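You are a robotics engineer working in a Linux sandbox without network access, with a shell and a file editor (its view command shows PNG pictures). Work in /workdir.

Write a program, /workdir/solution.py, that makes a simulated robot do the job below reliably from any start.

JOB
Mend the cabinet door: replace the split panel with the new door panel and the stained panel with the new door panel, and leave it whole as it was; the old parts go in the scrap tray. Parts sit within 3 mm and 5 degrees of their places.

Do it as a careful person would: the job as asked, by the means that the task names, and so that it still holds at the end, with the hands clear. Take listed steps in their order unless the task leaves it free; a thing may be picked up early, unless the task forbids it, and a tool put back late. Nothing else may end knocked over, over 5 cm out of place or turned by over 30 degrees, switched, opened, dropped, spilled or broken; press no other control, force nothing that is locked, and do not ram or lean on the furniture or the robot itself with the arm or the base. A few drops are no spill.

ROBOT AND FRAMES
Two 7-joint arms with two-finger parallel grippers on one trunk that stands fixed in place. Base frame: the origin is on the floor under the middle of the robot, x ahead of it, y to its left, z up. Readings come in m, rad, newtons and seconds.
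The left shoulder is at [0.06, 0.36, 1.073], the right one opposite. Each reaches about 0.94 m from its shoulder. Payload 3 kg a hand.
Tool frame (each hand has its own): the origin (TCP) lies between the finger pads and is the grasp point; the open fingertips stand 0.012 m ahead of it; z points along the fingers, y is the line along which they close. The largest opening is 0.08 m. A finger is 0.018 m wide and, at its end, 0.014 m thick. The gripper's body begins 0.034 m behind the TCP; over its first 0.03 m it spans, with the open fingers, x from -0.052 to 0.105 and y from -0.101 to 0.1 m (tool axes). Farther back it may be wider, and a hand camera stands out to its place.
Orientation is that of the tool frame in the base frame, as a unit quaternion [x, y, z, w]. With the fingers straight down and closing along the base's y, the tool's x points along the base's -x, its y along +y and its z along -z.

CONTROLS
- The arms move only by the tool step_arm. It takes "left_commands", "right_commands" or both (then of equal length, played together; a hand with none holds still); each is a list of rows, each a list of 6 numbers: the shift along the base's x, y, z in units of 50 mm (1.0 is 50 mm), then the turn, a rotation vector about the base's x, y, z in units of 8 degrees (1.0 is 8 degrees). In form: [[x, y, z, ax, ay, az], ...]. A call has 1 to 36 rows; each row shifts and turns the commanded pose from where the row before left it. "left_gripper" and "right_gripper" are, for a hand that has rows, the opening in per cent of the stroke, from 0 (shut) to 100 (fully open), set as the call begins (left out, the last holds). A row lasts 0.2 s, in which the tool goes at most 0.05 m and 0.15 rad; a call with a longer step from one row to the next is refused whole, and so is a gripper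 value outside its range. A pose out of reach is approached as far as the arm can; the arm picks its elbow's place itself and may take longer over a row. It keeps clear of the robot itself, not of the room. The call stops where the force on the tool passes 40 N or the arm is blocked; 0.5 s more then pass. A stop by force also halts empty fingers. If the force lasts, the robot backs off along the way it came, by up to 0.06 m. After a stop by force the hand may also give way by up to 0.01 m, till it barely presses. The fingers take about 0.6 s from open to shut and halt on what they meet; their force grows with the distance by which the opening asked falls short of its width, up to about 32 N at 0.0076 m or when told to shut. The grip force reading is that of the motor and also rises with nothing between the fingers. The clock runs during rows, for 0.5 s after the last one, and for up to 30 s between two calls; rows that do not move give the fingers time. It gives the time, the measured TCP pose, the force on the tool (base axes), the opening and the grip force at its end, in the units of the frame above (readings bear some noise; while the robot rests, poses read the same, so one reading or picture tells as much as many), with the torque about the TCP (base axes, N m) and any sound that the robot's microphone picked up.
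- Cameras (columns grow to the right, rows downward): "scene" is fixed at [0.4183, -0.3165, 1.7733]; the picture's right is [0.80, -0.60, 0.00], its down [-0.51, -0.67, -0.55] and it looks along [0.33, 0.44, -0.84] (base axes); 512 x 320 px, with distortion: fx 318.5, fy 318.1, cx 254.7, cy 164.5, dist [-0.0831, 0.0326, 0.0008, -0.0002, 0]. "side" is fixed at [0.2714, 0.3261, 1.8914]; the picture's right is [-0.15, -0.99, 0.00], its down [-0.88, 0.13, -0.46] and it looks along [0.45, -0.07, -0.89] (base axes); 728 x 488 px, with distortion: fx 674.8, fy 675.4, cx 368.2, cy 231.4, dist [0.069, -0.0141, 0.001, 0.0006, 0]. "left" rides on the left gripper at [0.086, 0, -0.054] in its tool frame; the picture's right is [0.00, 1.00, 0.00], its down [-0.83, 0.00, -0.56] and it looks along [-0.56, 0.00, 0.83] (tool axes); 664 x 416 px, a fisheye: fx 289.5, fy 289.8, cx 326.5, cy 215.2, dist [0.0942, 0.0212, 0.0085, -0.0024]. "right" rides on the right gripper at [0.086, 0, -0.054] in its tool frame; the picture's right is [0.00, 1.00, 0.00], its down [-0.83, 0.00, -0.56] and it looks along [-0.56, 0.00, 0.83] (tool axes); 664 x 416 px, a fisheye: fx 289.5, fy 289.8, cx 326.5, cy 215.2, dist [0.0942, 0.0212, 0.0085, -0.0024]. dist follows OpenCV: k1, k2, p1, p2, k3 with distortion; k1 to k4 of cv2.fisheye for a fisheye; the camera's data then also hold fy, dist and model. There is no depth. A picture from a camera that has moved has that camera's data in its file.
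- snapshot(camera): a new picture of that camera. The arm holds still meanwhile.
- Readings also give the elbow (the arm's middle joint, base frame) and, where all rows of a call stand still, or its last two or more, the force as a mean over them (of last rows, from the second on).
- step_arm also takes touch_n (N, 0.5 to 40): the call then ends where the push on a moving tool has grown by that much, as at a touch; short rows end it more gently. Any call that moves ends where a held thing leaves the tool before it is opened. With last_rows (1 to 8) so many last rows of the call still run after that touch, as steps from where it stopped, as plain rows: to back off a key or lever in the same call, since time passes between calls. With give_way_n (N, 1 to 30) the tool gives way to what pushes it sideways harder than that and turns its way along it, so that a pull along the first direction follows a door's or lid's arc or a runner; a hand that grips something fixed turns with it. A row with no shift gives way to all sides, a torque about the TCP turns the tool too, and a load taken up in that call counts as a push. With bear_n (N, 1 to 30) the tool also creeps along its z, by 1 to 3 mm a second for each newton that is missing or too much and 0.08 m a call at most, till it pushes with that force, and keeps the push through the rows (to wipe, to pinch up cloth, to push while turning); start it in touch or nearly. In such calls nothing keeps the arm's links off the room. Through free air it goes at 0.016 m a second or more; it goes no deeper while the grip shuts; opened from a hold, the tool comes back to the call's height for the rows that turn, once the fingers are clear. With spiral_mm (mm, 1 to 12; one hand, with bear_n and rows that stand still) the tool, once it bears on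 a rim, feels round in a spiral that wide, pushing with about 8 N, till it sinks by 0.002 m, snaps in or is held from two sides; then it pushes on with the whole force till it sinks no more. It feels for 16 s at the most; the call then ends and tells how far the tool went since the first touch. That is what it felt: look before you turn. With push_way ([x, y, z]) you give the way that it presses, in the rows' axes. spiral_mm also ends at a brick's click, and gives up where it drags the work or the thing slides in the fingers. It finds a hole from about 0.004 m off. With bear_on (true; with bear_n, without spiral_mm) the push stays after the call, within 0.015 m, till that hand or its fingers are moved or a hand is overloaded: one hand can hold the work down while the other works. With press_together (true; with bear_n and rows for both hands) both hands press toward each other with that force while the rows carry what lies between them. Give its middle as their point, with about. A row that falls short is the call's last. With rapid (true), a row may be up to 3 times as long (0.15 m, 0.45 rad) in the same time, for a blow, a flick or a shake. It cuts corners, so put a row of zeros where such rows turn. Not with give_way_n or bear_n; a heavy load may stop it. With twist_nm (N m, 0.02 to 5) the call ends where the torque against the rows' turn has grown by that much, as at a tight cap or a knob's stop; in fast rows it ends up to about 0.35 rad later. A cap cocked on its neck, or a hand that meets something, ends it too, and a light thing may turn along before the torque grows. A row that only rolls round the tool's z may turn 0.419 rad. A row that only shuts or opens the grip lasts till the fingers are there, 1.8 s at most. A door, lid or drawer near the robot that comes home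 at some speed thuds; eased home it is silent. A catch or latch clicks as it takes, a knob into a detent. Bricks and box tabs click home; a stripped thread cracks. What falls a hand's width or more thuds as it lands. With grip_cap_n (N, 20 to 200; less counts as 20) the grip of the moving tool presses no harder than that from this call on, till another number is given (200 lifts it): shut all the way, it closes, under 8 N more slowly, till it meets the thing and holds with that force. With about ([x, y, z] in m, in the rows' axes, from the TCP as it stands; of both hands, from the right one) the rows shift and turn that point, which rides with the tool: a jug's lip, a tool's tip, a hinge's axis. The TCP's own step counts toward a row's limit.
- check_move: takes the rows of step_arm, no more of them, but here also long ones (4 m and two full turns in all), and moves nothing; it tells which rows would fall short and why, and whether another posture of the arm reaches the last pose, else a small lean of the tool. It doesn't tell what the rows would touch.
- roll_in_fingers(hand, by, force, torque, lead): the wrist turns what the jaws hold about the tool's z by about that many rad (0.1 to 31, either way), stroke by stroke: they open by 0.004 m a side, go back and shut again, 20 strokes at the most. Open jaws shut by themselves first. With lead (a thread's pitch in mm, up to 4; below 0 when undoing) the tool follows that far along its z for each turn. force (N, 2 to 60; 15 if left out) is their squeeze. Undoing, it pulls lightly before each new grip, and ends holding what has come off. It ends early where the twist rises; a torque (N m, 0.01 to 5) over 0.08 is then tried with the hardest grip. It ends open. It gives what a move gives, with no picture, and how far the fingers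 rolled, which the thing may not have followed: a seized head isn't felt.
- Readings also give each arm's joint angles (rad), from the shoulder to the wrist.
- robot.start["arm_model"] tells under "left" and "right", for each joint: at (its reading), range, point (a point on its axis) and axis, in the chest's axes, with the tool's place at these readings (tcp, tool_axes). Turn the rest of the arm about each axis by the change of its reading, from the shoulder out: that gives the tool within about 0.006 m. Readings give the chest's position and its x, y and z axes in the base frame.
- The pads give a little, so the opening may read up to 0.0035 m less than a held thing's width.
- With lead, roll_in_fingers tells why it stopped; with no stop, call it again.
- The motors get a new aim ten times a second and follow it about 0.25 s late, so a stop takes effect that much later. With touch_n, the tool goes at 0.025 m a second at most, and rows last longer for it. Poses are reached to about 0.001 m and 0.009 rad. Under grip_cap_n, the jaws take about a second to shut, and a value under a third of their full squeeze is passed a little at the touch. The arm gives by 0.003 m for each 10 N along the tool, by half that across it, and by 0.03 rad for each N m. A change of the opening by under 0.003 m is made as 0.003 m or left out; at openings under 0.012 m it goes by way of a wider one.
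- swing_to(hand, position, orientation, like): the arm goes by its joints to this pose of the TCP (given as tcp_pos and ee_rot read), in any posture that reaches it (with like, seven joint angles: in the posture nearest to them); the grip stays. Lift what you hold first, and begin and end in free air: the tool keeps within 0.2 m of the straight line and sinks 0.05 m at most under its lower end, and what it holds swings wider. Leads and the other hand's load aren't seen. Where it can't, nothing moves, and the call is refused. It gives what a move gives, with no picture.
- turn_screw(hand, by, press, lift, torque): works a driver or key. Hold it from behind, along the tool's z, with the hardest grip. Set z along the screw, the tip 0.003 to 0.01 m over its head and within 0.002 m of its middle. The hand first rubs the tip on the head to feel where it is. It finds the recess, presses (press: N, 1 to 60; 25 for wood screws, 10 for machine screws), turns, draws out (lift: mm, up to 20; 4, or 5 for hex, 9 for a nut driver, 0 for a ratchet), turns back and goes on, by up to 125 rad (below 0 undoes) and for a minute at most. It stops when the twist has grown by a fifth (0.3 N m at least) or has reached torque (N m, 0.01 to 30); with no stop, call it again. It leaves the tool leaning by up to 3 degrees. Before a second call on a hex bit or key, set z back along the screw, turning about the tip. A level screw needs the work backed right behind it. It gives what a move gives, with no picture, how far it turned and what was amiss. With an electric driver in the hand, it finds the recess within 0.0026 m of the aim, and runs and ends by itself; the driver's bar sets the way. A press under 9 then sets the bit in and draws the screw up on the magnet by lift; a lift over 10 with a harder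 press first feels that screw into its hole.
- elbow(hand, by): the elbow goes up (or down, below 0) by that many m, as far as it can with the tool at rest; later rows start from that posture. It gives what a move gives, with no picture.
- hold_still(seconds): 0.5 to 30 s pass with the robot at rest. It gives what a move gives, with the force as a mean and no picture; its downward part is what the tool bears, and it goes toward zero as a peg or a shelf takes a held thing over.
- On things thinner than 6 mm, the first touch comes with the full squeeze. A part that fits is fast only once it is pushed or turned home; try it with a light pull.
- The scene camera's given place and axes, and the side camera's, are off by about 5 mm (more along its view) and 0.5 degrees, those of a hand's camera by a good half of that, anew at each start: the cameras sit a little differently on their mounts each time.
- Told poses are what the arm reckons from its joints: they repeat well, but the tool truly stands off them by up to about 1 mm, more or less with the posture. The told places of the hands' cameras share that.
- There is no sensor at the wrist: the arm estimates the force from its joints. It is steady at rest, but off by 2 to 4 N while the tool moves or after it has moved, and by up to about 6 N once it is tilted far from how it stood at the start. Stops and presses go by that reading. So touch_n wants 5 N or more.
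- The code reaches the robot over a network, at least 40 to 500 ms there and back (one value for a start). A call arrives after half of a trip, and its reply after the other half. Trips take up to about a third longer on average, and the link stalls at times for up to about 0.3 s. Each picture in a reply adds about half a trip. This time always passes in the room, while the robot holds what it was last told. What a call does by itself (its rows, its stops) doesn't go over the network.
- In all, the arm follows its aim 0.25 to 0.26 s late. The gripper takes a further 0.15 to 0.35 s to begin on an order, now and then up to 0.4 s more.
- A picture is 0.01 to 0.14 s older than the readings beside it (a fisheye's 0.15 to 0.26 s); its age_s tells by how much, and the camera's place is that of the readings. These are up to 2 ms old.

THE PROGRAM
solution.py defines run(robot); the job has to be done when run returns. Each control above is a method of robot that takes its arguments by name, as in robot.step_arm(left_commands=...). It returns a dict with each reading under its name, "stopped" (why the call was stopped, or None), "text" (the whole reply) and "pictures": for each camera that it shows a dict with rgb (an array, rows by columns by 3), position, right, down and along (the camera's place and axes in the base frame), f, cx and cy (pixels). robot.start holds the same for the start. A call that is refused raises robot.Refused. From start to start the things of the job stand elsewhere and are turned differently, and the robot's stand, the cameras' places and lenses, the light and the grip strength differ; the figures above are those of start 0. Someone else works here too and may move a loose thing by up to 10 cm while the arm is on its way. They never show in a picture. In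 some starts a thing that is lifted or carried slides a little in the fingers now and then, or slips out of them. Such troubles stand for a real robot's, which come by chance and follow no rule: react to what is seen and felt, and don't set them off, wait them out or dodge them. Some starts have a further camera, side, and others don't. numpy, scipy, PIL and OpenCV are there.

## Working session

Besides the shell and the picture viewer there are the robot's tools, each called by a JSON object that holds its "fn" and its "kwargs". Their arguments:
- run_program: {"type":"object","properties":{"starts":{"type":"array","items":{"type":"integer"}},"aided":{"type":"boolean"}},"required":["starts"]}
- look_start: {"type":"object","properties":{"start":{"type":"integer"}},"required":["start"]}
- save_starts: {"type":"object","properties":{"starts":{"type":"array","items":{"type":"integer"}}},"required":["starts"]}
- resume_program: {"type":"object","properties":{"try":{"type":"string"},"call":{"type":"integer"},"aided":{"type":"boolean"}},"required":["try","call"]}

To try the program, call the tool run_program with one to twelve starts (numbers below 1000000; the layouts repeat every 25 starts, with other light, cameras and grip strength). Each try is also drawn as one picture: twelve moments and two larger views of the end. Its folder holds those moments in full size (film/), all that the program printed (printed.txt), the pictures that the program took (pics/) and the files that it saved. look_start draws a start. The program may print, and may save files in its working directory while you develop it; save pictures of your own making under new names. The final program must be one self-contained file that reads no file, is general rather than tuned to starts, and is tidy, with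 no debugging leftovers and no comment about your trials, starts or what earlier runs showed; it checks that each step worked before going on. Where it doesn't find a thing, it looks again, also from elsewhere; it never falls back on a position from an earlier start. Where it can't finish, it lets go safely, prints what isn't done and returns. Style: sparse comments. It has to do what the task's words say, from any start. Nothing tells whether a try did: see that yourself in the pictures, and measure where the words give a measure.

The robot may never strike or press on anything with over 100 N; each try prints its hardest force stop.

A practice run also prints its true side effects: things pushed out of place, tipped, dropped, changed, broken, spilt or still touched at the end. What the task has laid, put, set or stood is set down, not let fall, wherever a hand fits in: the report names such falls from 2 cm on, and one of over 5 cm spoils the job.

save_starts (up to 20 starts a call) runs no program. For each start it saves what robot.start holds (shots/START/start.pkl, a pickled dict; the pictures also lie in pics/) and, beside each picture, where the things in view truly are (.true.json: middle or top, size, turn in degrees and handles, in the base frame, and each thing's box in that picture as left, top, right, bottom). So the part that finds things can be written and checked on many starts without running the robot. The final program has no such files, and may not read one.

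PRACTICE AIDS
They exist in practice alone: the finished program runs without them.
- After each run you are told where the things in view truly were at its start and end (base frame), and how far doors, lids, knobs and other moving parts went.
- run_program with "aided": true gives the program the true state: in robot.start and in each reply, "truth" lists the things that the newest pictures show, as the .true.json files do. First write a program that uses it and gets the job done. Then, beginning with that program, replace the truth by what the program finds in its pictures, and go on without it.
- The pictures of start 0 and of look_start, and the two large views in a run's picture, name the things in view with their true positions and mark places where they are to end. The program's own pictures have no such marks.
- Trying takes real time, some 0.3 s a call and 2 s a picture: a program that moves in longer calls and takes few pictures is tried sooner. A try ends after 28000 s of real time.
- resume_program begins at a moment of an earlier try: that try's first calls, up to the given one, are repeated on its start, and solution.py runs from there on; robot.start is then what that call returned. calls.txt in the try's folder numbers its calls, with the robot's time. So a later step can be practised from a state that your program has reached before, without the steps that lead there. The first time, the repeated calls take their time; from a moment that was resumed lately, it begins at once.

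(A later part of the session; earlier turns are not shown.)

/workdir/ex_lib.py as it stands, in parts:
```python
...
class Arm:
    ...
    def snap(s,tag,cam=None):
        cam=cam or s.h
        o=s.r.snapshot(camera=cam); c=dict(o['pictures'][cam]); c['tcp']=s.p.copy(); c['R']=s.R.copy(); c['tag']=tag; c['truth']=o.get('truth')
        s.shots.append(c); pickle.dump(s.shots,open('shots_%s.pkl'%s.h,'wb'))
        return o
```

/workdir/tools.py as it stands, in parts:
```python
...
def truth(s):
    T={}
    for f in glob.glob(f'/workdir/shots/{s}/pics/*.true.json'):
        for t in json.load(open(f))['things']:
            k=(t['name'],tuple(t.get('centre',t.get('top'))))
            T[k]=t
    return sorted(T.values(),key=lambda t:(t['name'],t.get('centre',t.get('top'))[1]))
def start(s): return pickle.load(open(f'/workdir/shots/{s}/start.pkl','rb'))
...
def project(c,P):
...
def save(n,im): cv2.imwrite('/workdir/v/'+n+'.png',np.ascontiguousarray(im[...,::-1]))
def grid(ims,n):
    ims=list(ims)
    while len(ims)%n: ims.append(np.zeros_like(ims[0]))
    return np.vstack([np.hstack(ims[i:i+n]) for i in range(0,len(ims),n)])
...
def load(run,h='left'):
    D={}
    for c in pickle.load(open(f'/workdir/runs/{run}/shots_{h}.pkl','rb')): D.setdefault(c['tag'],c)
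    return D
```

{"fn": "resume_program", "kwargs": {"try": "004_start0", "call": 114}}

```text
start 0: the program ran to its end; ended at 212 s after 47 calls; force stops 0; side effects: door split is still touched; picture: runs/005_start0/film.png
truly, at the start (base frame, m): door rail middle [0.71, 0.29, 0.911], turned -90.0 degrees; door panel middle [0.708, 0.621, 0.802], turned -108.0 degrees; door panel middle [0.765, 0.603, 0.802], turned -108.0 degrees; door panel middle [0.71, 0.189, 0.841], turned -90.0 degrees; walnut peg middle [0.7, 0.449, 0.911], turned -90.0 degrees; walnut peg middle [0.7, 0.131, 0.911], turned -90.0 degrees; split panel middle [0.71, 0.391, 0.841], turned -90.0 degrees; stained panel middle [0.71, 0.29, 0.841], turned -90.0 degrees; scrap tray inside top [0.727, -0.075, 0.746], turned -102.0 degrees; panelled door frame middle [0.71, 0.29, 0.842], turned -90.0 degrees; panel stand middle [0.737, 0.612, 0.764], turned -108.0 degrees
truly, at the end (base frame, m): door rail middle [0.585, 0.289, 0.761], turned -90.0 degrees; door panel middle [0.708, 0.621, 0.802], turned -108.0 degrees; door panel middle [0.765, 0.603, 0.802], turned -108.0 degrees; door panel middle [0.71, 0.189, 0.841], turned -90.0 degrees; walnut peg middle [0.62, 0.517, 0.747], turned -90.0 degrees; walnut peg middle [0.621, 0.063, 0.747], turned -90.0 degrees; split panel middle [0.709, 0.39, 0.94], turned -90.0 degrees; stained panel middle [0.71, 0.29, 0.841], turned -90.0 degrees; scrap tray inside top [0.727, -0.075, 0.746], turned -102.0 degrees; panelled door frame middle [0.71, 0.29, 0.842], turned -90.0 degrees; panel stand middle [0.737, 0.612, 0.764], turned -108.0 degrees; scrap tray middle [0.727, -0.075, 0.757], turned -102.0 degrees
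0.7096, 0.3731, 0.9766] r [-0.13  0.   90.  ] F [-0.3, -0.3, -0.1] T [0.16, -0.12, 0.17] gap 0.0115 31.8 []
  in3 ->[0.7099 0.3739 0.9727] t 189.3 p [0.7096, 0.3739, 0.9702] r [-0.13  0.   90.  ] F [0.1, 0.2, -0.7] T [0.0, 0.04, 0.17] gap 0.0115 31.7 []
above 0 1.2 ->[0.7099 0.3744 1.0197] t 190.7 p [0.7091, 0.3742, 1.018] r [-0.13  0.   89.92] F [-0.8, 0.3, -2.3] T [0.0, -0.1, -0.06] gap 0.0115 32.3 []
  in1 ->[0.7099 0.3744 1.0147] t 192.0 p [0.7095, 0.3747, 1.0131] r [-0.13  0.   89.92] F [-0.9, -0.1, 0.0] T [0.06, -0.2, 0.08] gap 0.0115 32.0 []
  to2 ->[0.7099 0.3744 0.9837] t 193.6 p [0.7093, 0.3752, 0.9814] r [-0.25 -0.13 89.92] F [0.3, 0.7, -1.3] T [0.04, 0.07, 0.06] gap 0.0115 32.1 []
  in2 ->[0.7099 0.3744 0.9787] t 194.9 p [0.7094, 0.3748, 0.9767] r [-0.13  0.   89.92] F [0.2, 0.8, -0.7] T [-0.02, 0.01, 0.13] gap 0.0115 31.9 []
  in3 ->[0.7099 0.3744 0.9727] t 196.5 p [0.7093, 0.3741, 0.9703] r [-0.13  0.   90.  ] F [0.1, 0.0, -0.5] T [0.04, 0.02, 0.15] gap 0.0115 31.9 []
above 0 -0.7 ->[0.7099 0.3725 1.0197] t 197.8 p [0.7099, 0.3723, 1.0174] r [-0.13  0.   89.92] F [-0.9, 0.8, -1.4] T [-0.02, -0.2, 0.14] gap 0.0115 31.8 []
  in1 ->[0.7099 0.3725 1.0147] t 199.2 p [0.7096, 0.3728, 1.0128] r [-0.13  0.   89.92] F [-1.0, 0.9, -1.1] T [-0.05, -0.17, 0.24] gap 0.0115 32.1 []
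  to2 ->[0.7099 0.3725 0.9837] t 200.7 p [0.7097, 0.3729, 0.9815] r [-0.13  0.   89.92] F [-1.0, 0.3, -0.7] T [-0.01, -0.25, 0.08] gap 0.0115 31.9 []
  in2 ->[0.7099 0.3725 0.9787] t 202.1 p [0.7097, 0.3729, 0.9756] r [-0.13  0.   90.  ] F [-1.0, 0.2, 0.9] T [-0.05, -0.27, 0.13] gap 0.0115 31.8 []
  in3 ->[0.7099 0.3725 0.9727] t 203.7 p [0.7096, 0.3729, 0.9701] r [-0.13  0.   90.  ] F [-0.3, -0.1, 0.6] T [0.09, -0.16, 0.11] gap 0.0115 31.9 []
above 0 -1.2 ->[0.7099 0.372  1.0197] t 205.0 p [0.7093, 0.3719, 1.0174] r [-0.13  0.   89.92] F [-0.9, -0.1, -1.6] T [0.09, -0.2, 0.0] gap 0.0115 31.8 []
  in1 ->[0.7099 0.372  1.0147] t 206.4 p [0.7097, 0.3719, 1.0122] r [-0.13  0.   89.92] F [-0.9, -0.1, -0.6] T [-0.03, -0.12, 0.17] gap 0.0115 32.3 []
  to2 ->[0.7099 0.372  0.9837] t 207.9 p [0.7098, 0.372, 0.9813] r [-0.13  0.   89.92] F [-1.4, 0.5, -0.3] T [0.0, -0.15, 0.2] gap 0.0115 32.4 []
  in2 ->[0.7099 0.372  0.9787] t 209.3 p [0.7097, 0.3722, 0.9762] r [-0.13 -0.13 89.92] F [-1.6, 0.9, -1.4] T [0.05, -0.17, 0.23] gap 0.0115 32.3 []
  in3 ->[0.7099 0.372  0.9727] t 210.8 p [0.7091, 0.372, 0.9701] r [-0.13  0.   89.92] F [0.1, 1.2, -0.9] T [-0.08, -0.02, 0.14] gap 0.0115 32.2 []
```

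```bash
cd /workdir; cut -c1-175 $(ls -d runs/* | tail -1)/printed.txt | sed -e 's/ t [0-9.]* / /; s/gap.*//' | grep -v to2
```

```text
above 0 0 ->[0.7099 0.3732 1.0197] p [0.7095, 0.3739, 1.0196] r [-0.13  0.   90.  ] F [-0.5, -0.2, 0.1] T [0.0, -0.03, 0.05] 
  in1 ->[0.7099 0.3732 1.0147] p [0.7098, 0.3732, 1.0142] r [-0.13  0.   89.92] F [-1.1, 0.0, 1.5] T [-0.01, -0.12, 0.06] 
  in2 ->[0.7099 0.3732 0.9787] p [0.7098, 0.3732, 0.9783] r [-0.13  0.   90.  ] F [-1.4, 0.8, 0.0] T [0.01, -0.21, 0.09] 
  in3 ->[0.7099 0.3732 0.9727] p [0.7098, 0.3728, 0.9724] r [-0.13  0.   90.  ] F [-0.5, 0.1, -0.5] T [0.05, -0.09, 0.14] 
above 0.7 0 ->[0.7106 0.3732 1.0197] p [0.7099, 0.373, 1.0199] r [-0.13  0.   89.92] F [0.2, 0.0, -3.0] T [0.07, -0.11, -0.05] 
  in1 ->[0.7106 0.3732 1.0147] p [0.7101, 0.3733, 1.0143] r [-0.13  0.   89.92] F [-0.2, -0.2, -1.5] T [0.01, -0.06, 0.19] 
  in2 ->[0.7106 0.3732 0.9787] p [0.7101, 0.373, 0.9777] r [-0.13  0.   90.  ] F [-0.5, -0.9, -0.4] T [0.06, -0.01, 0.21] 
  in3 ->[0.7106 0.3732 0.9727] p [0.71, 0.373, 0.9718] r [-0.13  0.   90.  ] F [-1.0, -0.1, 1.0] T [0.01, -0.1, 0.15] 
above 1.2 0 ->[0.7111 0.3732 1.0197] p [0.7104, 0.3731, 1.0188] r [-0.13  0.   89.92] F [0.6, -0.1, -1.1] T [-0.07, -0.02, 0.08] 
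  in1 ->[0.7111 0.3732 1.0147] p [0.7103, 0.3735, 1.0143] r [-0.13  0.   89.92] F [0.4, 0.6, -0.1] T [-0.03, -0.07, 0.14] 
  in2 ->[0.7111 0.3732 0.9787] p [0.7105, 0.373, 0.9773] r [-0.13  0.   90.  ] F [0.9, -0.1, -1.9] T [0.06, 0.1, 0.14] 
  in3 ->[0.7111 0.3732 0.9727] p [0.7107, 0.3732, 0.972] r [-0.13  0.   90.  ] F [1.7, -0.2, -1.6] T [0.17, 0.2, 0.15] 
above -0.7 0 ->[0.7092 0.3732 1.0197] p [0.7088, 0.3731, 1.0187] r [-0.13  0.   89.92] F [0.0, 0.4, -2.1] T [0.06, -0.03, 0.05] 
  in1 ->[0.7092 0.3732 1.0147] p [0.7086, 0.3732, 1.0139] r [-0.25 -0.13 89.92] F [-0.3, 0.4, 0.0] T [0.0, -0.12, 0.12] 
  in2 ->[0.7092 0.3732 0.9787] p [0.709, 0.3733, 0.9774] r [-0.13  0.   89.92] F [0.4, -0.5, -0.7] T [0.07, 0.0, 0.11] 
  in3 ->[0.7092 0.3732 0.9727] p [0.7093, 0.3734, 0.9717] r [-0.13  0.   90.  ] F [0.5, -1.7, -0.3] T [0.14, 0.05, 0.13] 
above -1.2 0 ->[0.7087 0.3732 1.0197] p [0.7083, 0.3732, 1.0191] r [-0.13  0.   89.92] F [-0.9, 0.2, -2.3] T [-0.01, -0.17, 0.0] 
  in1 ->[0.7087 0.3732 1.0147] p [0.7082, 0.373, 1.0134] r [-0.13  0.   89.92] F [-0.3, 0.6, -0.1] T [-0.02, -0.14, 0.12] 
  in2 ->[0.7087 0.3732 0.9787] p [0.7085, 0.3733, 0.977] r [-0.13  0.   89.92] F [0.2, 0.6, -1.6] T [-0.09, -0.09, 0.17] 
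  in3 ->[0.7087 0.3732 0.9727] p [0.7086, 0.3729, 0.9711] r [-0.25 -0.13 90.  ] F [1.6, 0.3, -0.9] T [-0.05, 0.03, 0.18] 
above 0 0.7 ->[0.7099 0.3739 1.0197] p [0.7093, 0.3736, 1.0182] r [-0.13  0.   89.92] F [-0.5, 2.1, -1.8] T [-0.11, -0.01, 0.01] 
  in1 ->[0.7099 0.3739 1.0147] p [0.7093, 0.3739, 1.0132] r [-0.13  0.   89.92] F [-0.3, 0.4, -0.1] T [0.1, -0.07, 0.14] 
  in2 ->[0.7099 0.3739 0.9787] p [0.7096, 0.3731, 0.9766] r [-0.13  0.   90.  ] F [-0.3, -0.3, -0.1] T [0.16, -0.12, 0.17] 
  in3 ->[0.7099 0.3739 0.9727] p [0.7096, 0.3739, 0.9702] r [-0.13  0.   90.  ] F [0.1, 0.2, -0.7] T [0.0, 0.04, 0.17] 
above 0 1.2 ->[0.7099 0.3744 1.0197] p [0.7091, 0.3742, 1.018] r [-0.13  0.   89.92] F [-0.8, 0.3, -2.3] T [0.0, -0.1, -0.06] 
  in1 ->[0.7099 0.3744 1.0147] p [0.7095, 0.3747, 1.0131] r [-0.13  0.   89.92] F [-0.9, -0.1, 0.0] T [0.06, -0.2, 0.08] 
  in2 ->[0.7099 0.3744 0.9787] p [0.7094, 0.3748, 0.9767] r [-0.13  0.   89.92] F [0.2, 0.8, -0.7] T [-0.02, 0.01, 0.13] 
  in3 ->[0.7099 0.3744 0.9727] p [0.7093, 0.3741, 0.9703] r [-0.13  0.   90.  ] F [0.1, 0.0, -0.5] T [0.04, 0.02, 0.15] 
above 0 -0.7 ->[0.7099 0.3725 1.0197] p [0.7099, 0.3723, 1.0174] r [-0.13  0.   89.92] F [-0.9, 0.8, -1.4] T [-0.02, -0.2, 0.14] 
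  in1 ->[0.7099 0.3725 1.0147] p [0.7096, 0.3728, 1.0128] r [-0.13  0.   89.92] F [-1.0, 0.9, -1.1] T [-0.05, -0.17, 0.24] 
  in2 ->[0.7099 0.3725 0.9787] p [0.7097, 0.3729, 0.9756] r [-0.13  0.   90.  ] F [-1.0, 0.2, 0.9] T [-0.05, -0.27, 0.13] 
  in3 ->[0.7099 0.3725 0.9727] p [0.7096, 0.3729, 0.9701] r [-0.13  0.   90.  ] F [-0.3, -0.1, 0.6] T [0.09, -0.16, 0.11] 
above 0 -1.2 ->[0.7099 0.372  1.0197] p [0.7093, 0.3719, 1.0174] r [-0.13  0.   89.92] F [-0.9, -0.1, -1.6] T [0.09, -0.2, 0.0] 
  in1 ->[0.7099 0.372  1.0147] p [0.7097, 0.3719, 1.0122] r [-0.13  0.   89.92] F [-0.9, -0.1, -0.6] T [-0.03, -0.12, 0.17] 
  in2 ->[0.7099 0.372  0.9787] p [0.7097, 0.3722, 0.9762] r [-0.13 -0.13 89.92] F [-1.6, 0.9, -1.4] T [0.05, -0.17, 0.23] 
  in3 ->[0.7099 0.372  0.9727] p [0.7091, 0.372, 0.9701] r [-0.13  0.   89.92] F [0.1, 1.2, -0.9] T [-0.08, -0.02, 0.14] 
```

```bash
cd /workdir; cat ex_lib.py > solution.py; cat >> solution.py <<'E'
def run(robot):
    L=Arm(robot); R=Arm(robot,'right'); yc=0.29
    L.show=lambda t:None
    rng=np.random.default_rng(0)
    c=np.array([0.71,0.373,1.06])
    for i in range(24):
        sc=[0.02,0.003,0.001][i//8]
        L.go(c+rng.uniform(-1,1,3)*sc,step=.02,hold=2*(i%2))
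        print('free',np.round((L.p-L.cp)*1000,1),L.o['left_contact_force'])
    x0,y0=0.7099,0.3732
    def go(p,step):
        L.cp=L.p.copy(); L.go(p,step=step); return np.round((L.p-p)*1000,1).tolist(),L.o['left_contact_force'],L.o['left_ft_torque'],L.o['stopped']
    for dx,dy in [(2,0),(-2,0),(3,0),(0,2),(0,-2),(0,3),(0,-3)]:
        p=[x0+dx/1000,y0+dy/1000]
        print('above',dx,dy,go(p+[0.932+0.0847+0.003],.02))
        print('  in1',go(p+[0.932+0.0847-0.002],.002))
        if L.o['left_contact_force'][2]>3: continue
        go(p+[0.896+0.0847+0.003],.01)
        print('  in2',go(p+[0.896+0.0847-0.002],.002))
        if L.o['left_contact_force'][2]>3: continue
        print('  in3',go(p+[0.89+0.0847-0.002],.002))
    L.snap('a'); R.snap('a')
E
```

```text
(no output)
```

{"fn": "resume_program", "kwargs": {"try": "004_start0", "call": 114}}

```text
start 0: the program ran to its end; ended at 224 s after 58 calls; force stops 0; side effects: door split is still touched; picture: runs/006_start0/film.png
truly, at the start (base frame, m): door rail middle [0.71, 0.29, 0.911], turned -90.0 degrees; door panel middle [0.708, 0.621, 0.802], turned -108.0 degrees; door panel middle [0.765, 0.603, 0.802], turned -108.0 degrees; door panel middle [0.71, 0.189, 0.841], turned -90.0 degrees; walnut peg middle [0.7, 0.449, 0.911], turned -90.0 degrees; walnut peg middle [0.7, 0.131, 0.911], turned -90.0 degrees; split panel middle [0.71, 0.391, 0.841], turned -90.0 degrees; stained panel middle [0.71, 0.29, 0.841], turned -90.0 degrees; scrap tray inside top [0.727, -0.075, 0.746], turned -102.0 degrees; panelled door frame middle [0.71, 0.29, 0.842], turned -90.0 degrees; panel stand middle [0.737, 0.612, 0.764], turned -108.0 degrees
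truly, at the end (base frame, m): door rail middle [0.585, 0.289, 0.761], turned -90.0 degrees; door panel middle [0.708, 0.621, 0.802], turned -108.0 degrees; door panel middle [0.765, 0.603, 0.802], turned -108.0 degrees; door panel middle [0.71, 0.188, 0.841], turned -90.0 degrees; walnut peg middle [0.62, 0.517, 0.747], turned -90.0 degrees; walnut peg middle [0.621, 0.063, 0.747], turned -90.0 degrees; split panel middle [0.71, 0.389, 0.943], turned -90.0 degrees; stained panel middle [0.71, 0.289, 0.841], turned -90.0 degrees; scrap tray inside top [0.727, -0.075, 0.746], turned -102.0 degrees; panelled door frame middle [0.71, 0.289, 0.842], turned -90.0 degrees; panel stand middle [0.737, 0.612, 0.764], turned -108.0 degrees; scrap tray middle [0.727, -0.075, 0.757], turned -102.0 degrees
2  0.7] [-1.4, -0.1, -1.4]
free [-0.6  0.4  0.6] [-1.7, 0.1, 0.0]
free [-0.4  0.1 -0.2] [-0.6, 1.1, 0.8]
free [ 0.1  0.1 -0.6] [-1.3, 0.5, -0.2]
free [-0.3 -0.1  0.3] [0.0, 0.4, -1.9]
free [-0.8  0.4 -0.2] [-1.3, 1.3, -1.6]
free [-0.3  0.6  0.2] [-1.3, 1.0, -1.7]
free [-0.5 -0.1 -0.3] [-1.5, 1.0, -2.0]
free [-0.1 -0.5 -0.5] [-0.6, 0.1, -1.9]
free [-0.4 -0.2 -0.5] [-0.8, 0.5, -1.2]
free [ 0.1  0.5 -0.1] [-0.8, 0.4, -2.2]
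free [ 0.1 -0.4  0.1] [-1.6, 0.5, -2.1]
free [0.1 0.3 0.1] [-1.0, -0.2, -1.7]
free [-0.3  0.2 -0.6] [-0.8, -0.1, -1.9]
free [-0.4 -0.6 -0.2] [0.2, -0.1, -1.9]
free [ 0.2  0.2 -0.6] [0.1, -0.2, -2.4]
above 2 0 ([-0.2, -0.3, 0.2], [-0.8, 0.8, -0.8], [-0.07, -0.17, 0.19], None)
  in1 ([-0.1, -0.5, 0.5], [-1.7, 0.8, -0.5], [-0.03, -0.17, 0.25], None)
  in2 ([0.3, 0.5, 0.1], [-0.4, -0.1, -0.5], [0.02, 0.22, 0.11], None)
  in3 ([0.1, -0.3, 0.3], [0.5, 0.0, -0.4], [0.03, 0.14, 0.12], None)
above -2 0 ([0.0, -0.7, 0.1], [-0.5, 0.2, -2.0], [0.04, -0.05, 0.08], None)
  in1 ([0.0, -0.4, 0.2], [-0.6, -1.3, 0.2], [0.3, -0.27, 0.12], None)
  in2 ([-0.4, 0.6, 0.7], [0.6, 0.5, -0.9], [-0.04, -0.06, 0.1], None)
  in3 ([0.8, 0.5, -0.5], [0.2, 1.1, -0.3], [-0.17, -0.15, 0.21], None)
above 3 0 ([0.0, -0.2, 0.5], [-0.5, -0.1, -2.1], [-0.01, -0.02, -0.06], None)
  in1 ([0.3, -0.7, 1.9], [-0.8, 0.6, 3.7], [0.15, -0.03, 0.11], None)
above 0 2 ([-0.6, 0.0, -2.3], [0.1, 0.2, -1.0], [0.19, -0.01, -0.02], None)
  in1 ([-0.9, 0.3, -0.0], [-0.3, -0.3, -0.1], [0.24, -0.07, 0.05], None)
  in2 ([0.2, 0.1, 0.7], [-1.9, 1.7, -0.2], [-0.16, -0.25, 0.17], None)
  in3 ([0.4, -0.7, 1.5], [-1.7, -0.6, 3.1], [-0.04, -0.12, 0.22], None)
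above 0 -2 ([-0.2, 0.1, -2.0], [0.2, 0.5, -2.2], [-0.02, 0.02, -0.02], None)
  in1 ([-0.3, 0.3, 0.4], [-0.7, 0.7, -1.4], [-0.04, -0.14, 0.11], None)
  in2 ([-0.3, 0.6, 0.9], [0.6, 0.5, 1.9], [-0.01, 0.01, 0.08], None)
  in3 ([0.3, -0.3, -1.1], [0.0, 1.8, 1.0], [0.2, 0.05, 0.12], None)
above 0 3 ([-0.3, 0.2, 0.3], [0.1, 0.4, -1.7], [0.05, -0.06, 0.09], None)
  in1 ([0.1, -0.9, -0.9], [-0.3, -0.4, -0.4], [0.09, -0.04, 0.22], None)
  in2 ([0.0, -0.2, 0.1], [-0.1, 0.7, 1.4], [0.03, -0.09, 0.21], None)
  in3 ([0.1, -0.3, 1.6], [-0.6, -0.5, 4.1], [0.14, -0.07, 0.14], None)
above 0 -3 ([-0.3, 0.5, -1.4], [0.3, 0.3, -0.3], [-0.03, -0.11, 0.06], None)
  in1 ([-0.2, 0.5, -0.4], [0.0, 0.2, 1.3], [0.0, -0.12, 0.13], None)
  in2 ([0.5, 0.6, 0.3], [-1.8, 0.7, 0.4], [0.09, -0.13, 0.24], None)
  in3 ([-0.1, -0.1, 0.1], [-2.4, 4.3, -0.4], [0.08, -0.22, 0.12], None)
```

```bash
cd /workdir; head -26 $(ls -d runs/* | tail -1)/printed.txt
```

```text
free [-0.6  0.  -0.1] [-1.3, 0.8, -1.5]
free [-0.4 -0.5 -0.6] [-1.0, 0.2, -0.5]
free [-0.4 -0.5 -0.4] [-2.0, 0.1, -0.5]
free [-0.5 -0.1 -0.4] [-1.8, 0.9, -2.3]
free [-0.6  0.3  0.2] [0.9, 1.5, -2.4]
free [ 0.3 -0.3 -0.5] [0.6, -0.8, -1.9]
free [-0.1  0.4  0.2] [-0.6, 0.0, 0.1]
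free [-0.7  0.4 -0.3] [0.8, -0.9, -1.3]
free [-0.4 -0.2  0.7] [-1.4, -0.1, -1.4]
free [-0.6  0.4  0.6] [-1.7, 0.1, 0.0]
free [-0.4  0.1 -0.2] [-0.6, 1.1, 0.8]
free [ 0.1  0.1 -0.6] [-1.3, 0.5, -0.2]
free [-0.3 -0.1  0.3] [0.0, 0.4, -1.9]
free [-0.8  0.4 -0.2] [-1.3, 1.3, -1.6]
free [-0.3  0.6  0.2] [-1.3, 1.0, -1.7]
free [-0.5 -0.1 -0.3] [-1.5, 1.0, -2.0]
free [-0.1 -0.5 -0.5] [-0.6, 0.1, -1.9]
free [-0.4 -0.2 -0.5] [-0.8, 0.5, -1.2]
free [ 0.1  0.5 -0.1] [-0.8, 0.4, -2.2]
free [ 0.1 -0.4  0.1] [-1.6, 0.5, -2.1]
free [0.1 0.3 0.1] [-1.0, -0.2, -1.7]
free [-0.3  0.2 -0.6] [-0.8, -0.1, -1.9]
free [-0.4 -0.6 -0.2] [0.2, -0.1, -1.9]
free [ 0.2  0.2 -0.6] [0.1, -0.2, -2.4]
above 2 0 ([-0.2, -0.3, 0.2], [-0.8, 0.8, -0.8], [-0.07, -0.17, 0.19], None)
  in1 ([-0.1, -0.5, 0.5], [-1.7, 0.8, -0.5], [-0.03, -0.17, 0.25], None)
```

```bash
cd /workdir
sed -n '19,23p;60,70p' runs/003_start0/calls.txt | tr '\n' ';'
cat ex_lib.py > solution.py; cat >> solution.py <<'E'
def run(robot):
    L=Arm(robot); R=Arm(robot,'right'); yc=0.29
    L.show=lambda t:None
    x0,y0,z0=0.6892,0.4493,0.9135
    def go(p,step,**k):
        L.go(p,step=step,**k); return np.round((L.p-p)*1000,1).tolist(),L.o['left_contact_force'],L.o['left_ft_torque'],L.o['stopped'], [l for l in L.o['text'].split('\n') if 'ound' in l]
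    for dy,dz in [(0,0),(1,0),(2,0),(-1,0),(-2,0),(0,1),(0,2),(0,-1),(0,-2),(3,0),(0,3)]:
        p=[y0+dy/1000,z0+dz/1000]
        go([x0-0.026,L.cp[1],L.cp[2]],.005)
        print('front',dy,dz,go([x0-0.024]+p,.005))
        for d in ((0.017,0.011,0.005,0,-0.002,-0.004) if (dy,dz) in((0,0),(1,0)) else (0.017,0.014,0.009)):
            print('  in',d,go([x0-d]+p,.002))
            if L.o['left_contact_force'][0]<-14 and d>0.012: break
    L.snap('a')
E
```

```text
19 20.9 s step_arm;20 21.2 s snapshot;21 21.6 s snapshot;22 23.3 s step_arm;23 23.5 s snapshot;60 69.6 s step_arm;61 71.2 s step_arm;62 72.8 s step_arm;63 74.3 s step_arm;64 75.8 s step_arm;65 76.1 s snapshot;66 76.5 s snapshot;67 77.6 s step_arm;68 79.3 s step_arm;69 79.6 s snapshot;70 82.7 s step_arm;
```

{"fn": "resume_program", "kwargs": {"try": "003_start0", "call": 19}}

```text
start 0: the program ran to its end; ended at 104 s after 62 calls; force stops 0; side effects: door peg1 is still touched; picture: runs/007_start0/film.png
truly, at the start (base frame, m): door rail middle [0.71, 0.29, 0.911], turned -90.0 degrees; door panel middle [0.708, 0.621, 0.802], turned -108.0 degrees; door panel middle [0.765, 0.603, 0.802], turned -108.0 degrees; door panel middle [0.71, 0.189, 0.841], turned -90.0 degrees; walnut peg middle [0.7, 0.449, 0.911], turned -90.0 degrees; walnut peg middle [0.7, 0.131, 0.911], turned -90.0 degrees; split panel middle [0.71, 0.391, 0.841], turned -90.0 degrees; stained panel middle [0.71, 0.29, 0.841], turned -90.0 degrees; scrap tray inside top [0.727, -0.075, 0.746], turned -102.0 degrees; panelled door frame middle [0.71, 0.29, 0.842], turned -90.0 degrees; panel stand middle [0.737, 0.612, 0.764], turned -108.0 degrees
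truly, at the end (base frame, m): door rail middle [0.712, 0.29, 0.911], turned -90.0 degrees; door panel middle [0.708, 0.621, 0.802], turned -108.0 degrees; door panel middle [0.765, 0.603, 0.802], turned -108.0 degrees; door panel middle [0.711, 0.189, 0.841], turned -90.0 degrees; walnut peg middle [0.681, 0.449, 0.913], turned -90.0 degrees; walnut peg middle [0.702, 0.131, 0.911], turned -90.0 degrees; split panel middle [0.711, 0.391, 0.842], turned -90.0 degrees; stained panel middle [0.711, 0.29, 0.841], turned -90.0 degrees; scrap tray inside top [0.727, -0.075, 0.746], turned -102.0 degrees; panelled door frame middle [0.711, 0.29, 0.842], turned -90.0 degrees; panel stand middle [0.737, 0.612, 0.764], turned -108.0 degrees
 [])
  in 0.017 ([-0.3, 0.5, 0.1], [-2.8, 2.7, 0.1], [-0.1, -0.17, 0.11], None, [])
  in 0.014 ([-0.2, 1.0, -0.4], [-1.7, 4.1, -1.2], [-0.18, -0.14, 0.1], None, [])
  in 0.009 ([-1.3, 0.9, -0.5], [-5.1, 2.8, -1.2], [0.0, -0.17, 0.22], None, [])
front -2 0 ([-0.6, -0.3, -0.4], [0.8, 0.0, -1.6], [0.09, 0.14, 0.04], None, [])
  in 0.017 ([-0.3, 0.2, 0.3], [-2.2, 1.8, 0.3], [0.0, -0.15, 0.04], None, [])
  in 0.014 ([-0.7, 0.8, 0.0], [-2.0, 3.2, 0.6], [-0.02, -0.16, 0.09], None, [])
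  in 0.009 ([-0.7, 0.8, -0.2], [-5.5, 3.4, 0.9], [0.02, -0.02, 0.13], None, [])
front 0 1 ([0.0, -0.5, 0.1], [-0.6, 0.1, -1.1], [0.11, -0.09, 0.02], None, [])
  in 0.017 ([-0.9, 0.1, 0.0], [-3.5, -0.4, 0.1], [0.09, -0.16, 0.09], None, [])
  in 0.014 ([-3.8, 0.1, 0.0], [-13.5, -1.1, 2.6], [0.09, -0.24, 0.08], None, [])
  in 0.009 ([-2.7, -1.0, -2.3], [-3.4, -0.3, 0.7], [-0.02, -0.23, 0.07], None, [])
front 0 2 ([-0.1, -0.1, 0.4], [-1.2, 1.2, -0.6], [-0.13, -0.12, -0.02], None, [])
  in 0.017 ([0.2, 0.2, -0.8], [-2.7, 1.8, 0.4], [-0.18, -0.3, 0.02], None, [])
  in 0.014 ([-0.4, 0.0, -0.8], [-3.2, 1.8, -0.9], [-0.11, -0.21, 0.09], None, [])
  in 0.009 ([0.6, -0.4, -0.9], [-1.8, -1.2, -1.0], [-0.05, -0.12, -0.05], None, [])
front 0 -1 ([0.3, 0.1, -0.4], [-0.5, 1.6, 0.7], [-0.21, -0.14, 0.07], None, [])
  in 0.017 ([0.4, -0.3, -0.1], [-2.0, 1.4, 0.0], [-0.26, -0.25, 0.02], None, [])
  in 0.014 ([-0.4, 0.1, -0.5], [-3.9, 1.8, 0.1], [-0.27, -0.22, -0.02], None, [])
  in 0.009 ([-3.5, 0.0, -0.7], [-16.4, 1.2, 1.4], [-0.24, -0.2, 0.03], None, [])
front 0 -2 ([-0.1, 0.1, -0.3], [-2.0, 0.8, 0.6], [-0.04, -0.29, 0.04], None, [])
  in 0.017 ([0.5, 0.2, -0.3], [-2.2, 0.8, 0.1], [-0.1, -0.25, 0.01], None, [])
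  in 0.014 ([1.1, 0.2, -0.1], [-2.0, 1.1, 0.4], [-0.17, -0.11, -0.05], None, [])
  in 0.009 ([-3.3, 0.2, 0.2], [-14.1, 0.8, 2.9], [-0.17, -0.08, -0.05], None, [])
front 3 0 ([0.8, -0.5, -0.1], [-1.3, 0.2, 0.0], [0.07, -0.27, -0.12], None, [])
  in 0.017 ([0.5, -0.3, 0.0], [-1.4, 1.9, -0.3], [-0.16, -0.15, 0.0], None, [])
  in 0.014 ([0.5, 0.0, 0.0], [-1.8, 1.7, -0.3], [-0.2, -0.13, 0.03], None, [])
  in 0.009 ([-3.3, 0.0, 0.3], [-14.2, 1.1, 2.1], [-0.17, -0.13, 0.03], None, [])
front 0 3 ([0.6, 0.0, -0.2], [-1.3, 2.0, -0.4], [-0.28, -0.08, 0.02], None, [])
  in 0.017 ([1.2, 0.0, -0.6], [-1.2, 1.0, 0.3], [-0.15, -0.13, 0.12], None, [])
  in 0.014 ([0.7, 0.1, -0.1], [-3.0, 1.4, 0.0], [-0.24, -0.25, 0.1], None, [])
  in 0.009 ([-3.0, 0.3, -0.5], [-15.3, 0.6, 1.9], [-0.2, -0.34, 0.08], None, [])
```

```bash
cd /workdir; head -24 $(ls -d runs/* | tail -1)/printed.txt
```

```text
front 0 0 ([-0.7, 0.1, 0.0], [-0.7, -0.2, 0.3], [0.01, -0.14, 0.21], None, [])
  in 0.017 ([-1.0, -0.1, 0.5], [-0.9, 0.1, 0.0], [-0.07, -0.18, 0.04], None, [])
  in 0.011 ([-0.9, 0.0, 0.0], [-2.6, -0.1, 0.7], [-0.08, -0.1, -0.08], None, [])
  in 0.005 ([-0.9, -0.1, 0.2], [-3.1, 1.3, -0.4], [-0.16, -0.11, 0.03], None, [])
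  in 0 ([-3.3, 0.1, 0.1], [-11.8, 1.1, 2.1], [-0.18, -0.21, -0.02], None, [])
  in -0.002 ([-2.1, -0.2, 0.1], [-9.2, 1.1, 1.8], [-0.19, -0.17, -0.06], None, [])
  in -0.004 ([-2.9, 0.0, -0.1], [-9.5, 0.6, 1.3], [-0.11, -0.15, -0.03], None, [])
front 1 0 ([-0.5, -0.2, -0.3], [-1.2, -0.7, -0.6], [0.14, -0.13, 0.09], None, [])
  in 0.017 ([-0.5, -0.5, -0.1], [-1.7, -1.2, 0.3], [-0.03, -0.06, 0.11], None, [])
  in 0.011 ([-0.8, -0.3, 0.3], [-3.5, -1.6, 1.4], [-0.07, -0.1, 0.02], None, [])
  in 0.005 ([-1.3, -0.5, 0.0], [-4.2, -1.8, 0.4], [-0.13, -0.19, 0.03], None, [])
  in 0 ([-3.0, -0.8, 0.1], [-13.0, -2.3, 2.4], [-0.09, -0.26, -0.03], None, [])
  in -0.002 ([-2.8, -0.6, 0.2], [-9.5, -2.5, 1.2], [-0.06, -0.26, -0.04], None, [])
  in -0.004 ([-2.5, -0.6, 0.2], [-9.4, -2.0, 0.5], [-0.12, -0.2, 0.02], None, [])
front 2 0 ([-0.1, -0.1, -0.1], [0.0, 2.0, -0.7], [-0.2, -0.12, 0.05], None, [])
  in 0.017 ([-0.8, -0.7, -0.3], [-3.5, -2.2, 0.1], [-0.12, -0.22, 0.06], None, [])
  in 0.014 ([-3.6, -0.8, -0.3], [-13.0, -3.3, 2.6], [-0.1, -0.28, 0.05], None, [])
  in 0.009 ([-1.2, -0.9, -0.7], [-5.0, -1.4, -0.6], [-0.15, -0.15, 0.08], None, [])
front -1 0 ([-0.1, 0.1, -0.4], [-1.1, 1.0, -0.5], [-0.16, -0.05, 0.04], None, [])
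  in 0.017 ([-0.3, 0.5, 0.1], [-2.8, 2.7, 0.1], [-0.1, -0.17, 0.11], None, [])
  in 0.014 ([-0.2, 1.0, -0.4], [-1.7, 4.1, -1.2], [-0.18, -0.14, 0.1], None, [])
  in 0.009 ([-1.3, 0.9, -0.5], [-5.1, 2.8, -1.2], [0.0, -0.17, 0.22], None, [])
front -2 0 ([-0.6, -0.3, -0.4], [0.8, 0.0, -1.6], [0.09, 0.14, 0.04], None, [])
  in 0.017 ([-0.3, 0.2, 0.3], [-2.2, 1.8, 0.3], [0.0, -0.15, 0.04], None, [])
```

```bash
cd /workdir; cat ex_lib.py > solution.py; cat >> solution.py <<'E'
def run(robot):
    L=Arm(robot); R=Arm(robot,'right'); yc=0.29
    L.show=lambda t:None
    x0,y0,z0=0.6892,0.4493,0.9135
    def go(p,step,**k):
        L.go(p,step=step,**k); o=L.snap('%.4f'%p[0])
        T=[t['centre'] for t in o['truth'] if ('peg' in t['name'] and t['centre'][1]>.3) or 'rail' in t['name']]
        return np.round((L.p-p)*1000,1).tolist(),L.o['left_contact_force'],L.o['left_finger_gap'],L.o['stopped'], [l for l in L.o['text'].split('\n') if 'ound' in l],T
    p=[y0,z0]
    go([x0-0.024]+p,.005)
    for d in (0.010,0.005,0.002,0,-0.002,-0.004,-0.006,-0.008,-0.010,-0.005,0,0.005,0.01,0.025):
        print('  in',d,go([x0-d]+p,.002))
E
```

```text
(no output)
```

{"fn": "resume_program", "kwargs": {"try": "003_start0", "call": 19, "aided": true}}

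```text
start 0: the program ran to its end; ended at 48 s after 30 calls; force stops 0; side effects: door peg1 is still touched; picture: runs/008_start0/film.png
truly, at the start (base frame, m): door rail middle [0.71, 0.29, 0.911], turned -90.0 degrees; door panel middle [0.708, 0.621, 0.802], turned -108.0 degrees; door panel middle [0.765, 0.603, 0.802], turned -108.0 degrees; door panel middle [0.71, 0.189, 0.841], turned -90.0 degrees; walnut peg middle [0.7, 0.449, 0.911], turned -90.0 degrees; walnut peg middle [0.7, 0.131, 0.911], turned -90.0 degrees; split panel middle [0.71, 0.391, 0.841], turned -90.0 degrees; stained panel middle [0.71, 0.29, 0.841], turned -90.0 degrees; scrap tray inside top [0.727, -0.075, 0.746], turned -102.0 degrees; panelled door frame middle [0.71, 0.29, 0.842], turned -90.0 degrees; panel stand middle [0.737, 0.612, 0.764], turned -108.0 degrees
truly, at the end (base frame, m): door rail middle [0.71, 0.29, 0.911], turned -90.0 degrees; door panel middle [0.708, 0.621, 0.802], turned -108.0 degrees; door panel middle [0.765, 0.603, 0.802], turned -108.0 degrees; door panel middle [0.71, 0.189, 0.841], turned -90.0 degrees; walnut peg middle [0.674, 0.449, 0.911], turned -90.0 degrees; walnut peg middle [0.7, 0.131, 0.911], turned -90.0 degrees; split panel middle [0.71, 0.391, 0.841], turned -90.0 degrees; stained panel middle [0.71, 0.29, 0.841], turned -90.0 degrees; scrap tray inside top [0.727, -0.075, 0.746], turned -102.0 degrees; panelled door frame middle [0.71, 0.29, 0.842], turned -90.0 degrees; panel stand middle [0.737, 0.612, 0.764], turned -108.0 degrees
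  in 0.01 ([-0.8, -0.2, 0.1], [-5.5, 1.5, 0.8], 0.014, None, [], [[0.712, 0.29, 0.911], [0.689, 0.449, 0.911]])
  in 0.005 ([-0.6, 0.0, 0.2], [-5.2, -0.1, 0.3], 0.014, None, [], [[0.712, 0.29, 0.911], [0.695, 0.449, 0.911]])
  in 0.002 ([-2.0, -0.1, 0.0], [-10.3, -0.2, 1.3], 0.014, None, [], [[0.712, 0.29, 0.911], [0.696, 0.449, 0.911]])
  in 0 ([-2.8, -0.1, 0.2], [-14.1, 0.2, 2.4], 0.014, None, [], [[0.712, 0.29, 0.911], [0.697, 0.449, 0.911]])
  in -0.002 ([-2.1, -0.2, 0.1], [-9.9, -0.7, 1.3], 0.014, None, [], [[0.712, 0.29, 0.911], [0.7, 0.449, 0.911]])
  in -0.004 ([-2.2, 0.0, 0.2], [-11.4, -0.8, 1.2], 0.014, None, [], [[0.712, 0.29, 0.911], [0.702, 0.449, 0.911]])
  in -0.006 ([-4.1, 0.0, 0.3], [-19.9, -1.5, 3.0], 0.014, None, [], [[0.712, 0.29, 0.911], [0.702, 0.449, 0.911]])
  in -0.008 ([-5.6, -0.1, 0.1], [-22.8, -1.8, 3.0], 0.014, None, [], [[0.712, 0.29, 0.911], [0.702, 0.449, 0.911]])
  in -0.01 ([-7.6, -0.1, 0.0], [-31.5, -2.4, 5.3], 0.014, None, [], [[0.712, 0.29, 0.911], [0.702, 0.449, 0.911]])
  in -0.005 ([-2.6, -0.1, 0.0], [-19.0, -0.9, 3.0], 0.014, None, [], [[0.712, 0.29, 0.911], [0.702, 0.449, 0.911]])
  in 0 ([0.6, -0.1, -0.3], [-1.1, -0.3, -0.5], 0.014, None, [], [[0.71, 0.29, 0.911], [0.7, 0.449, 0.911]])
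  in 0.005 ([2.5, -0.1, 0.2], [7.5, 0.8, -0.5], 0.014, None, [], [[0.708, 0.29, 0.911], [0.697, 0.449, 0.911]])
  in 0.01 ([-0.1, -0.3, 0.2], [2.1, 1.5, -0.9], 0.014, None, [], [[0.708, 0.29, 0.911], [0.69, 0.449, 0.911]])
  in 0.025 ([-0.2, -0.4, -0.2], [1.6, -0.4, -0.5], 0.014, None, [], [[0.71, 0.29, 0.911], [0.674, 0.449, 0.911]])
```

```bash
cd /workdir; python3 -c "
from tools import *
S=pickle.load(open('runs/008_start0/shots_left.pkl','rb'))+pickle.load(open('runs/007_start0/shots_left.pkl','rb'))
def crop(c,x=275,y=0,w=120,h=120,k=3):
    im=c['rgb'][::-1,::-1][y:y+h,x:x+w]
    im=(255*(im/255.)**0.6).astype(np.uint8)
    im=cv2.resize(im,None,fx=k,fy=k,interpolation=cv2.INTER_CUBIC); cv2.putText(im,c['tag'],(5,20),0,.7,(255,255,0),2); return im
save('a',grid([crop(S[i]) for i in (0,2,4,6,9,12,14,15)],4))
"
```

```text
(no output)
```

View /workdir/v/a.png

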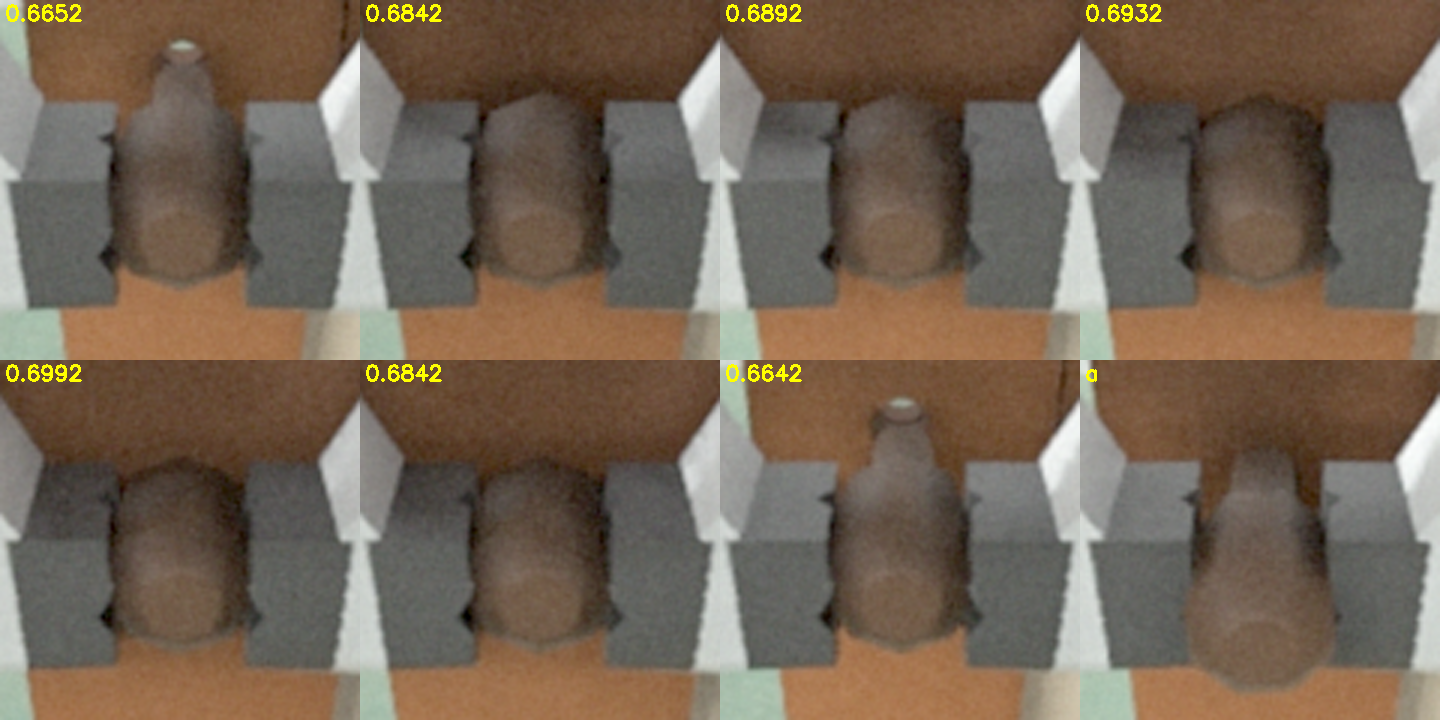

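```bash
cd /workdir
python3 - <<'E'
from tools import *
from scipy.spatial.transform import Rotation as Rot
import matplotlib; matplotlib.use('Agg')
E
python3 - <<'E'
from tools import *
def at(c,P):
    q=project(c,np.array(P)); x,y=int(round(q[0])),int(round(q[1]))
    if not(2<x<661 and 2<y<413): return np.full(3,np.nan)
    return c['rgb'][y-1:y+2,x-1:x+2].reshape(-1,3).mean(0)
rows={}
for s in range(25):
    c=start(s)['pictures']['left']; T=truth(s)
    yc=[t for t in T if t['name']=='door rail'][0]['centre'][1]
    tab=np.median([at(c,[0.6,yc+d,0.74]) for d in np.linspace(-.15,.15,9)],0)
    ps=sorted([t for t in T if t['name']=='door panel' and t['centre'][2]<.82],key=lambda t:t['centre'][0])
    a=np.radians(ps[0]['yaw']+90); n=np.array([np.cos(a),np.sin(a),0]); pc=np.array(ps[0]['centre'])
    tr=[t for t in T if t['name']=='scrap tray inside'][0]['top']
    S={'tab':tab,'stile':at(c,[0.6995,yc+.159,.86]),'railtop':at(c,[0.71,yc+.14,.932]),'peg':at(c,[.688,yc+.159,.915]),'panel':at(c,[.704,yc+.122,.85]),'new':at(c,pc+[0,0,.03]),'standtop':at(c,pc-n*.017+[0,0,-.014]),'standside':at(c,pc-n*.025+[0,0,-.04]),'tray':at(c,np.array(tr)+[0,-.03,0]),'board':at(c,[.675,yc,.752])}
    for k,v in S.items(): rows.setdefault(k,[]).append(v if k=='tab' else v/tab)
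t=np.array(rows.pop('tab')); print('table',t.min(0),np.median(t,0),t.max(0), np.percentile(np.log(t[:,0]/t[:,1]),[0,50,100]).round(2),np.percentile(np.log(t[:,2]/t[:,1]),[0,50,100]).round(2))
ref=np.median(t,0)
for k,v in rows.items():
    v=np.array(v)*ref; f=lambda x:np.nanpercentile(x,[0,10,50,90,100]).round(2)
    print(k,'rg',f(np.log(v[:,0]/v[:,1])),'gb',f(np.log(v[:,1]/v[:,2])),'G',f(v[:,1]/ref[1]))
E
```

```text
table [77.66666667 97.33333333 81.44444444] [105.22222222 126.77777778 102.11111111] [132.55555556 163.77777778 140.88888889] [-0.29 -0.21 -0.14] [-0.27 -0.19 -0.12]
stile rg [0.56 0.57 0.61 0.63 0.65] gb [0.63 0.64 0.68 0.71 0.73] G [0.51 0.55 0.62 0.65 0.68]
railtop rg [0.25 0.31 0.48 0.53 0.54] gb [0.31 0.35 0.47 0.51 0.56] G [0.68 0.9  1.01 1.13 1.22]
peg rg [0.28 0.29 0.32 0.37 0.47] gb [0.22 0.22 0.25 0.31 0.45] G [0.43 0.53 0.62 0.66 0.68]
panel rg [0.08 0.1  0.12 0.14 0.16] gb [0.21 0.22 0.24 0.25 0.26] G [0.99 1.08 1.25 1.32 1.33]
new rg [0.02 0.08 0.1  0.12 0.15] gb [0.09 0.19 0.21 0.23 0.25] G [0.42 1.24 1.49 1.59 1.68]
standtop rg [0.21 0.21 0.24 0.26 0.26] gb [0.33 0.36 0.39 0.42 0.42] G [0.99 1.06 1.16 1.25 1.29]
standside rg [0.21 0.22 0.25 0.27 0.3 ] gb [0.42 0.44 0.46 0.47 0.49] G [0.71 0.8  0.93 1.03 1.07]
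tray rg [-0.04  0.01  0.05  0.1   0.11] gb [0.01 0.08 0.18 0.22 0.25] G [1.55 1.65 1.87 1.97 2.05]
board rg [0.13 0.14 0.17 0.19 0.23] gb [0.28 0.28 0.29 0.3  0.32] G [0.87 0.96 1.1  1.17 1.21]Traceback (most recent call last):
  File "<stdin>", line 3, in <module>
ModuleNotFoundError: No module named 'matplotlib'
```

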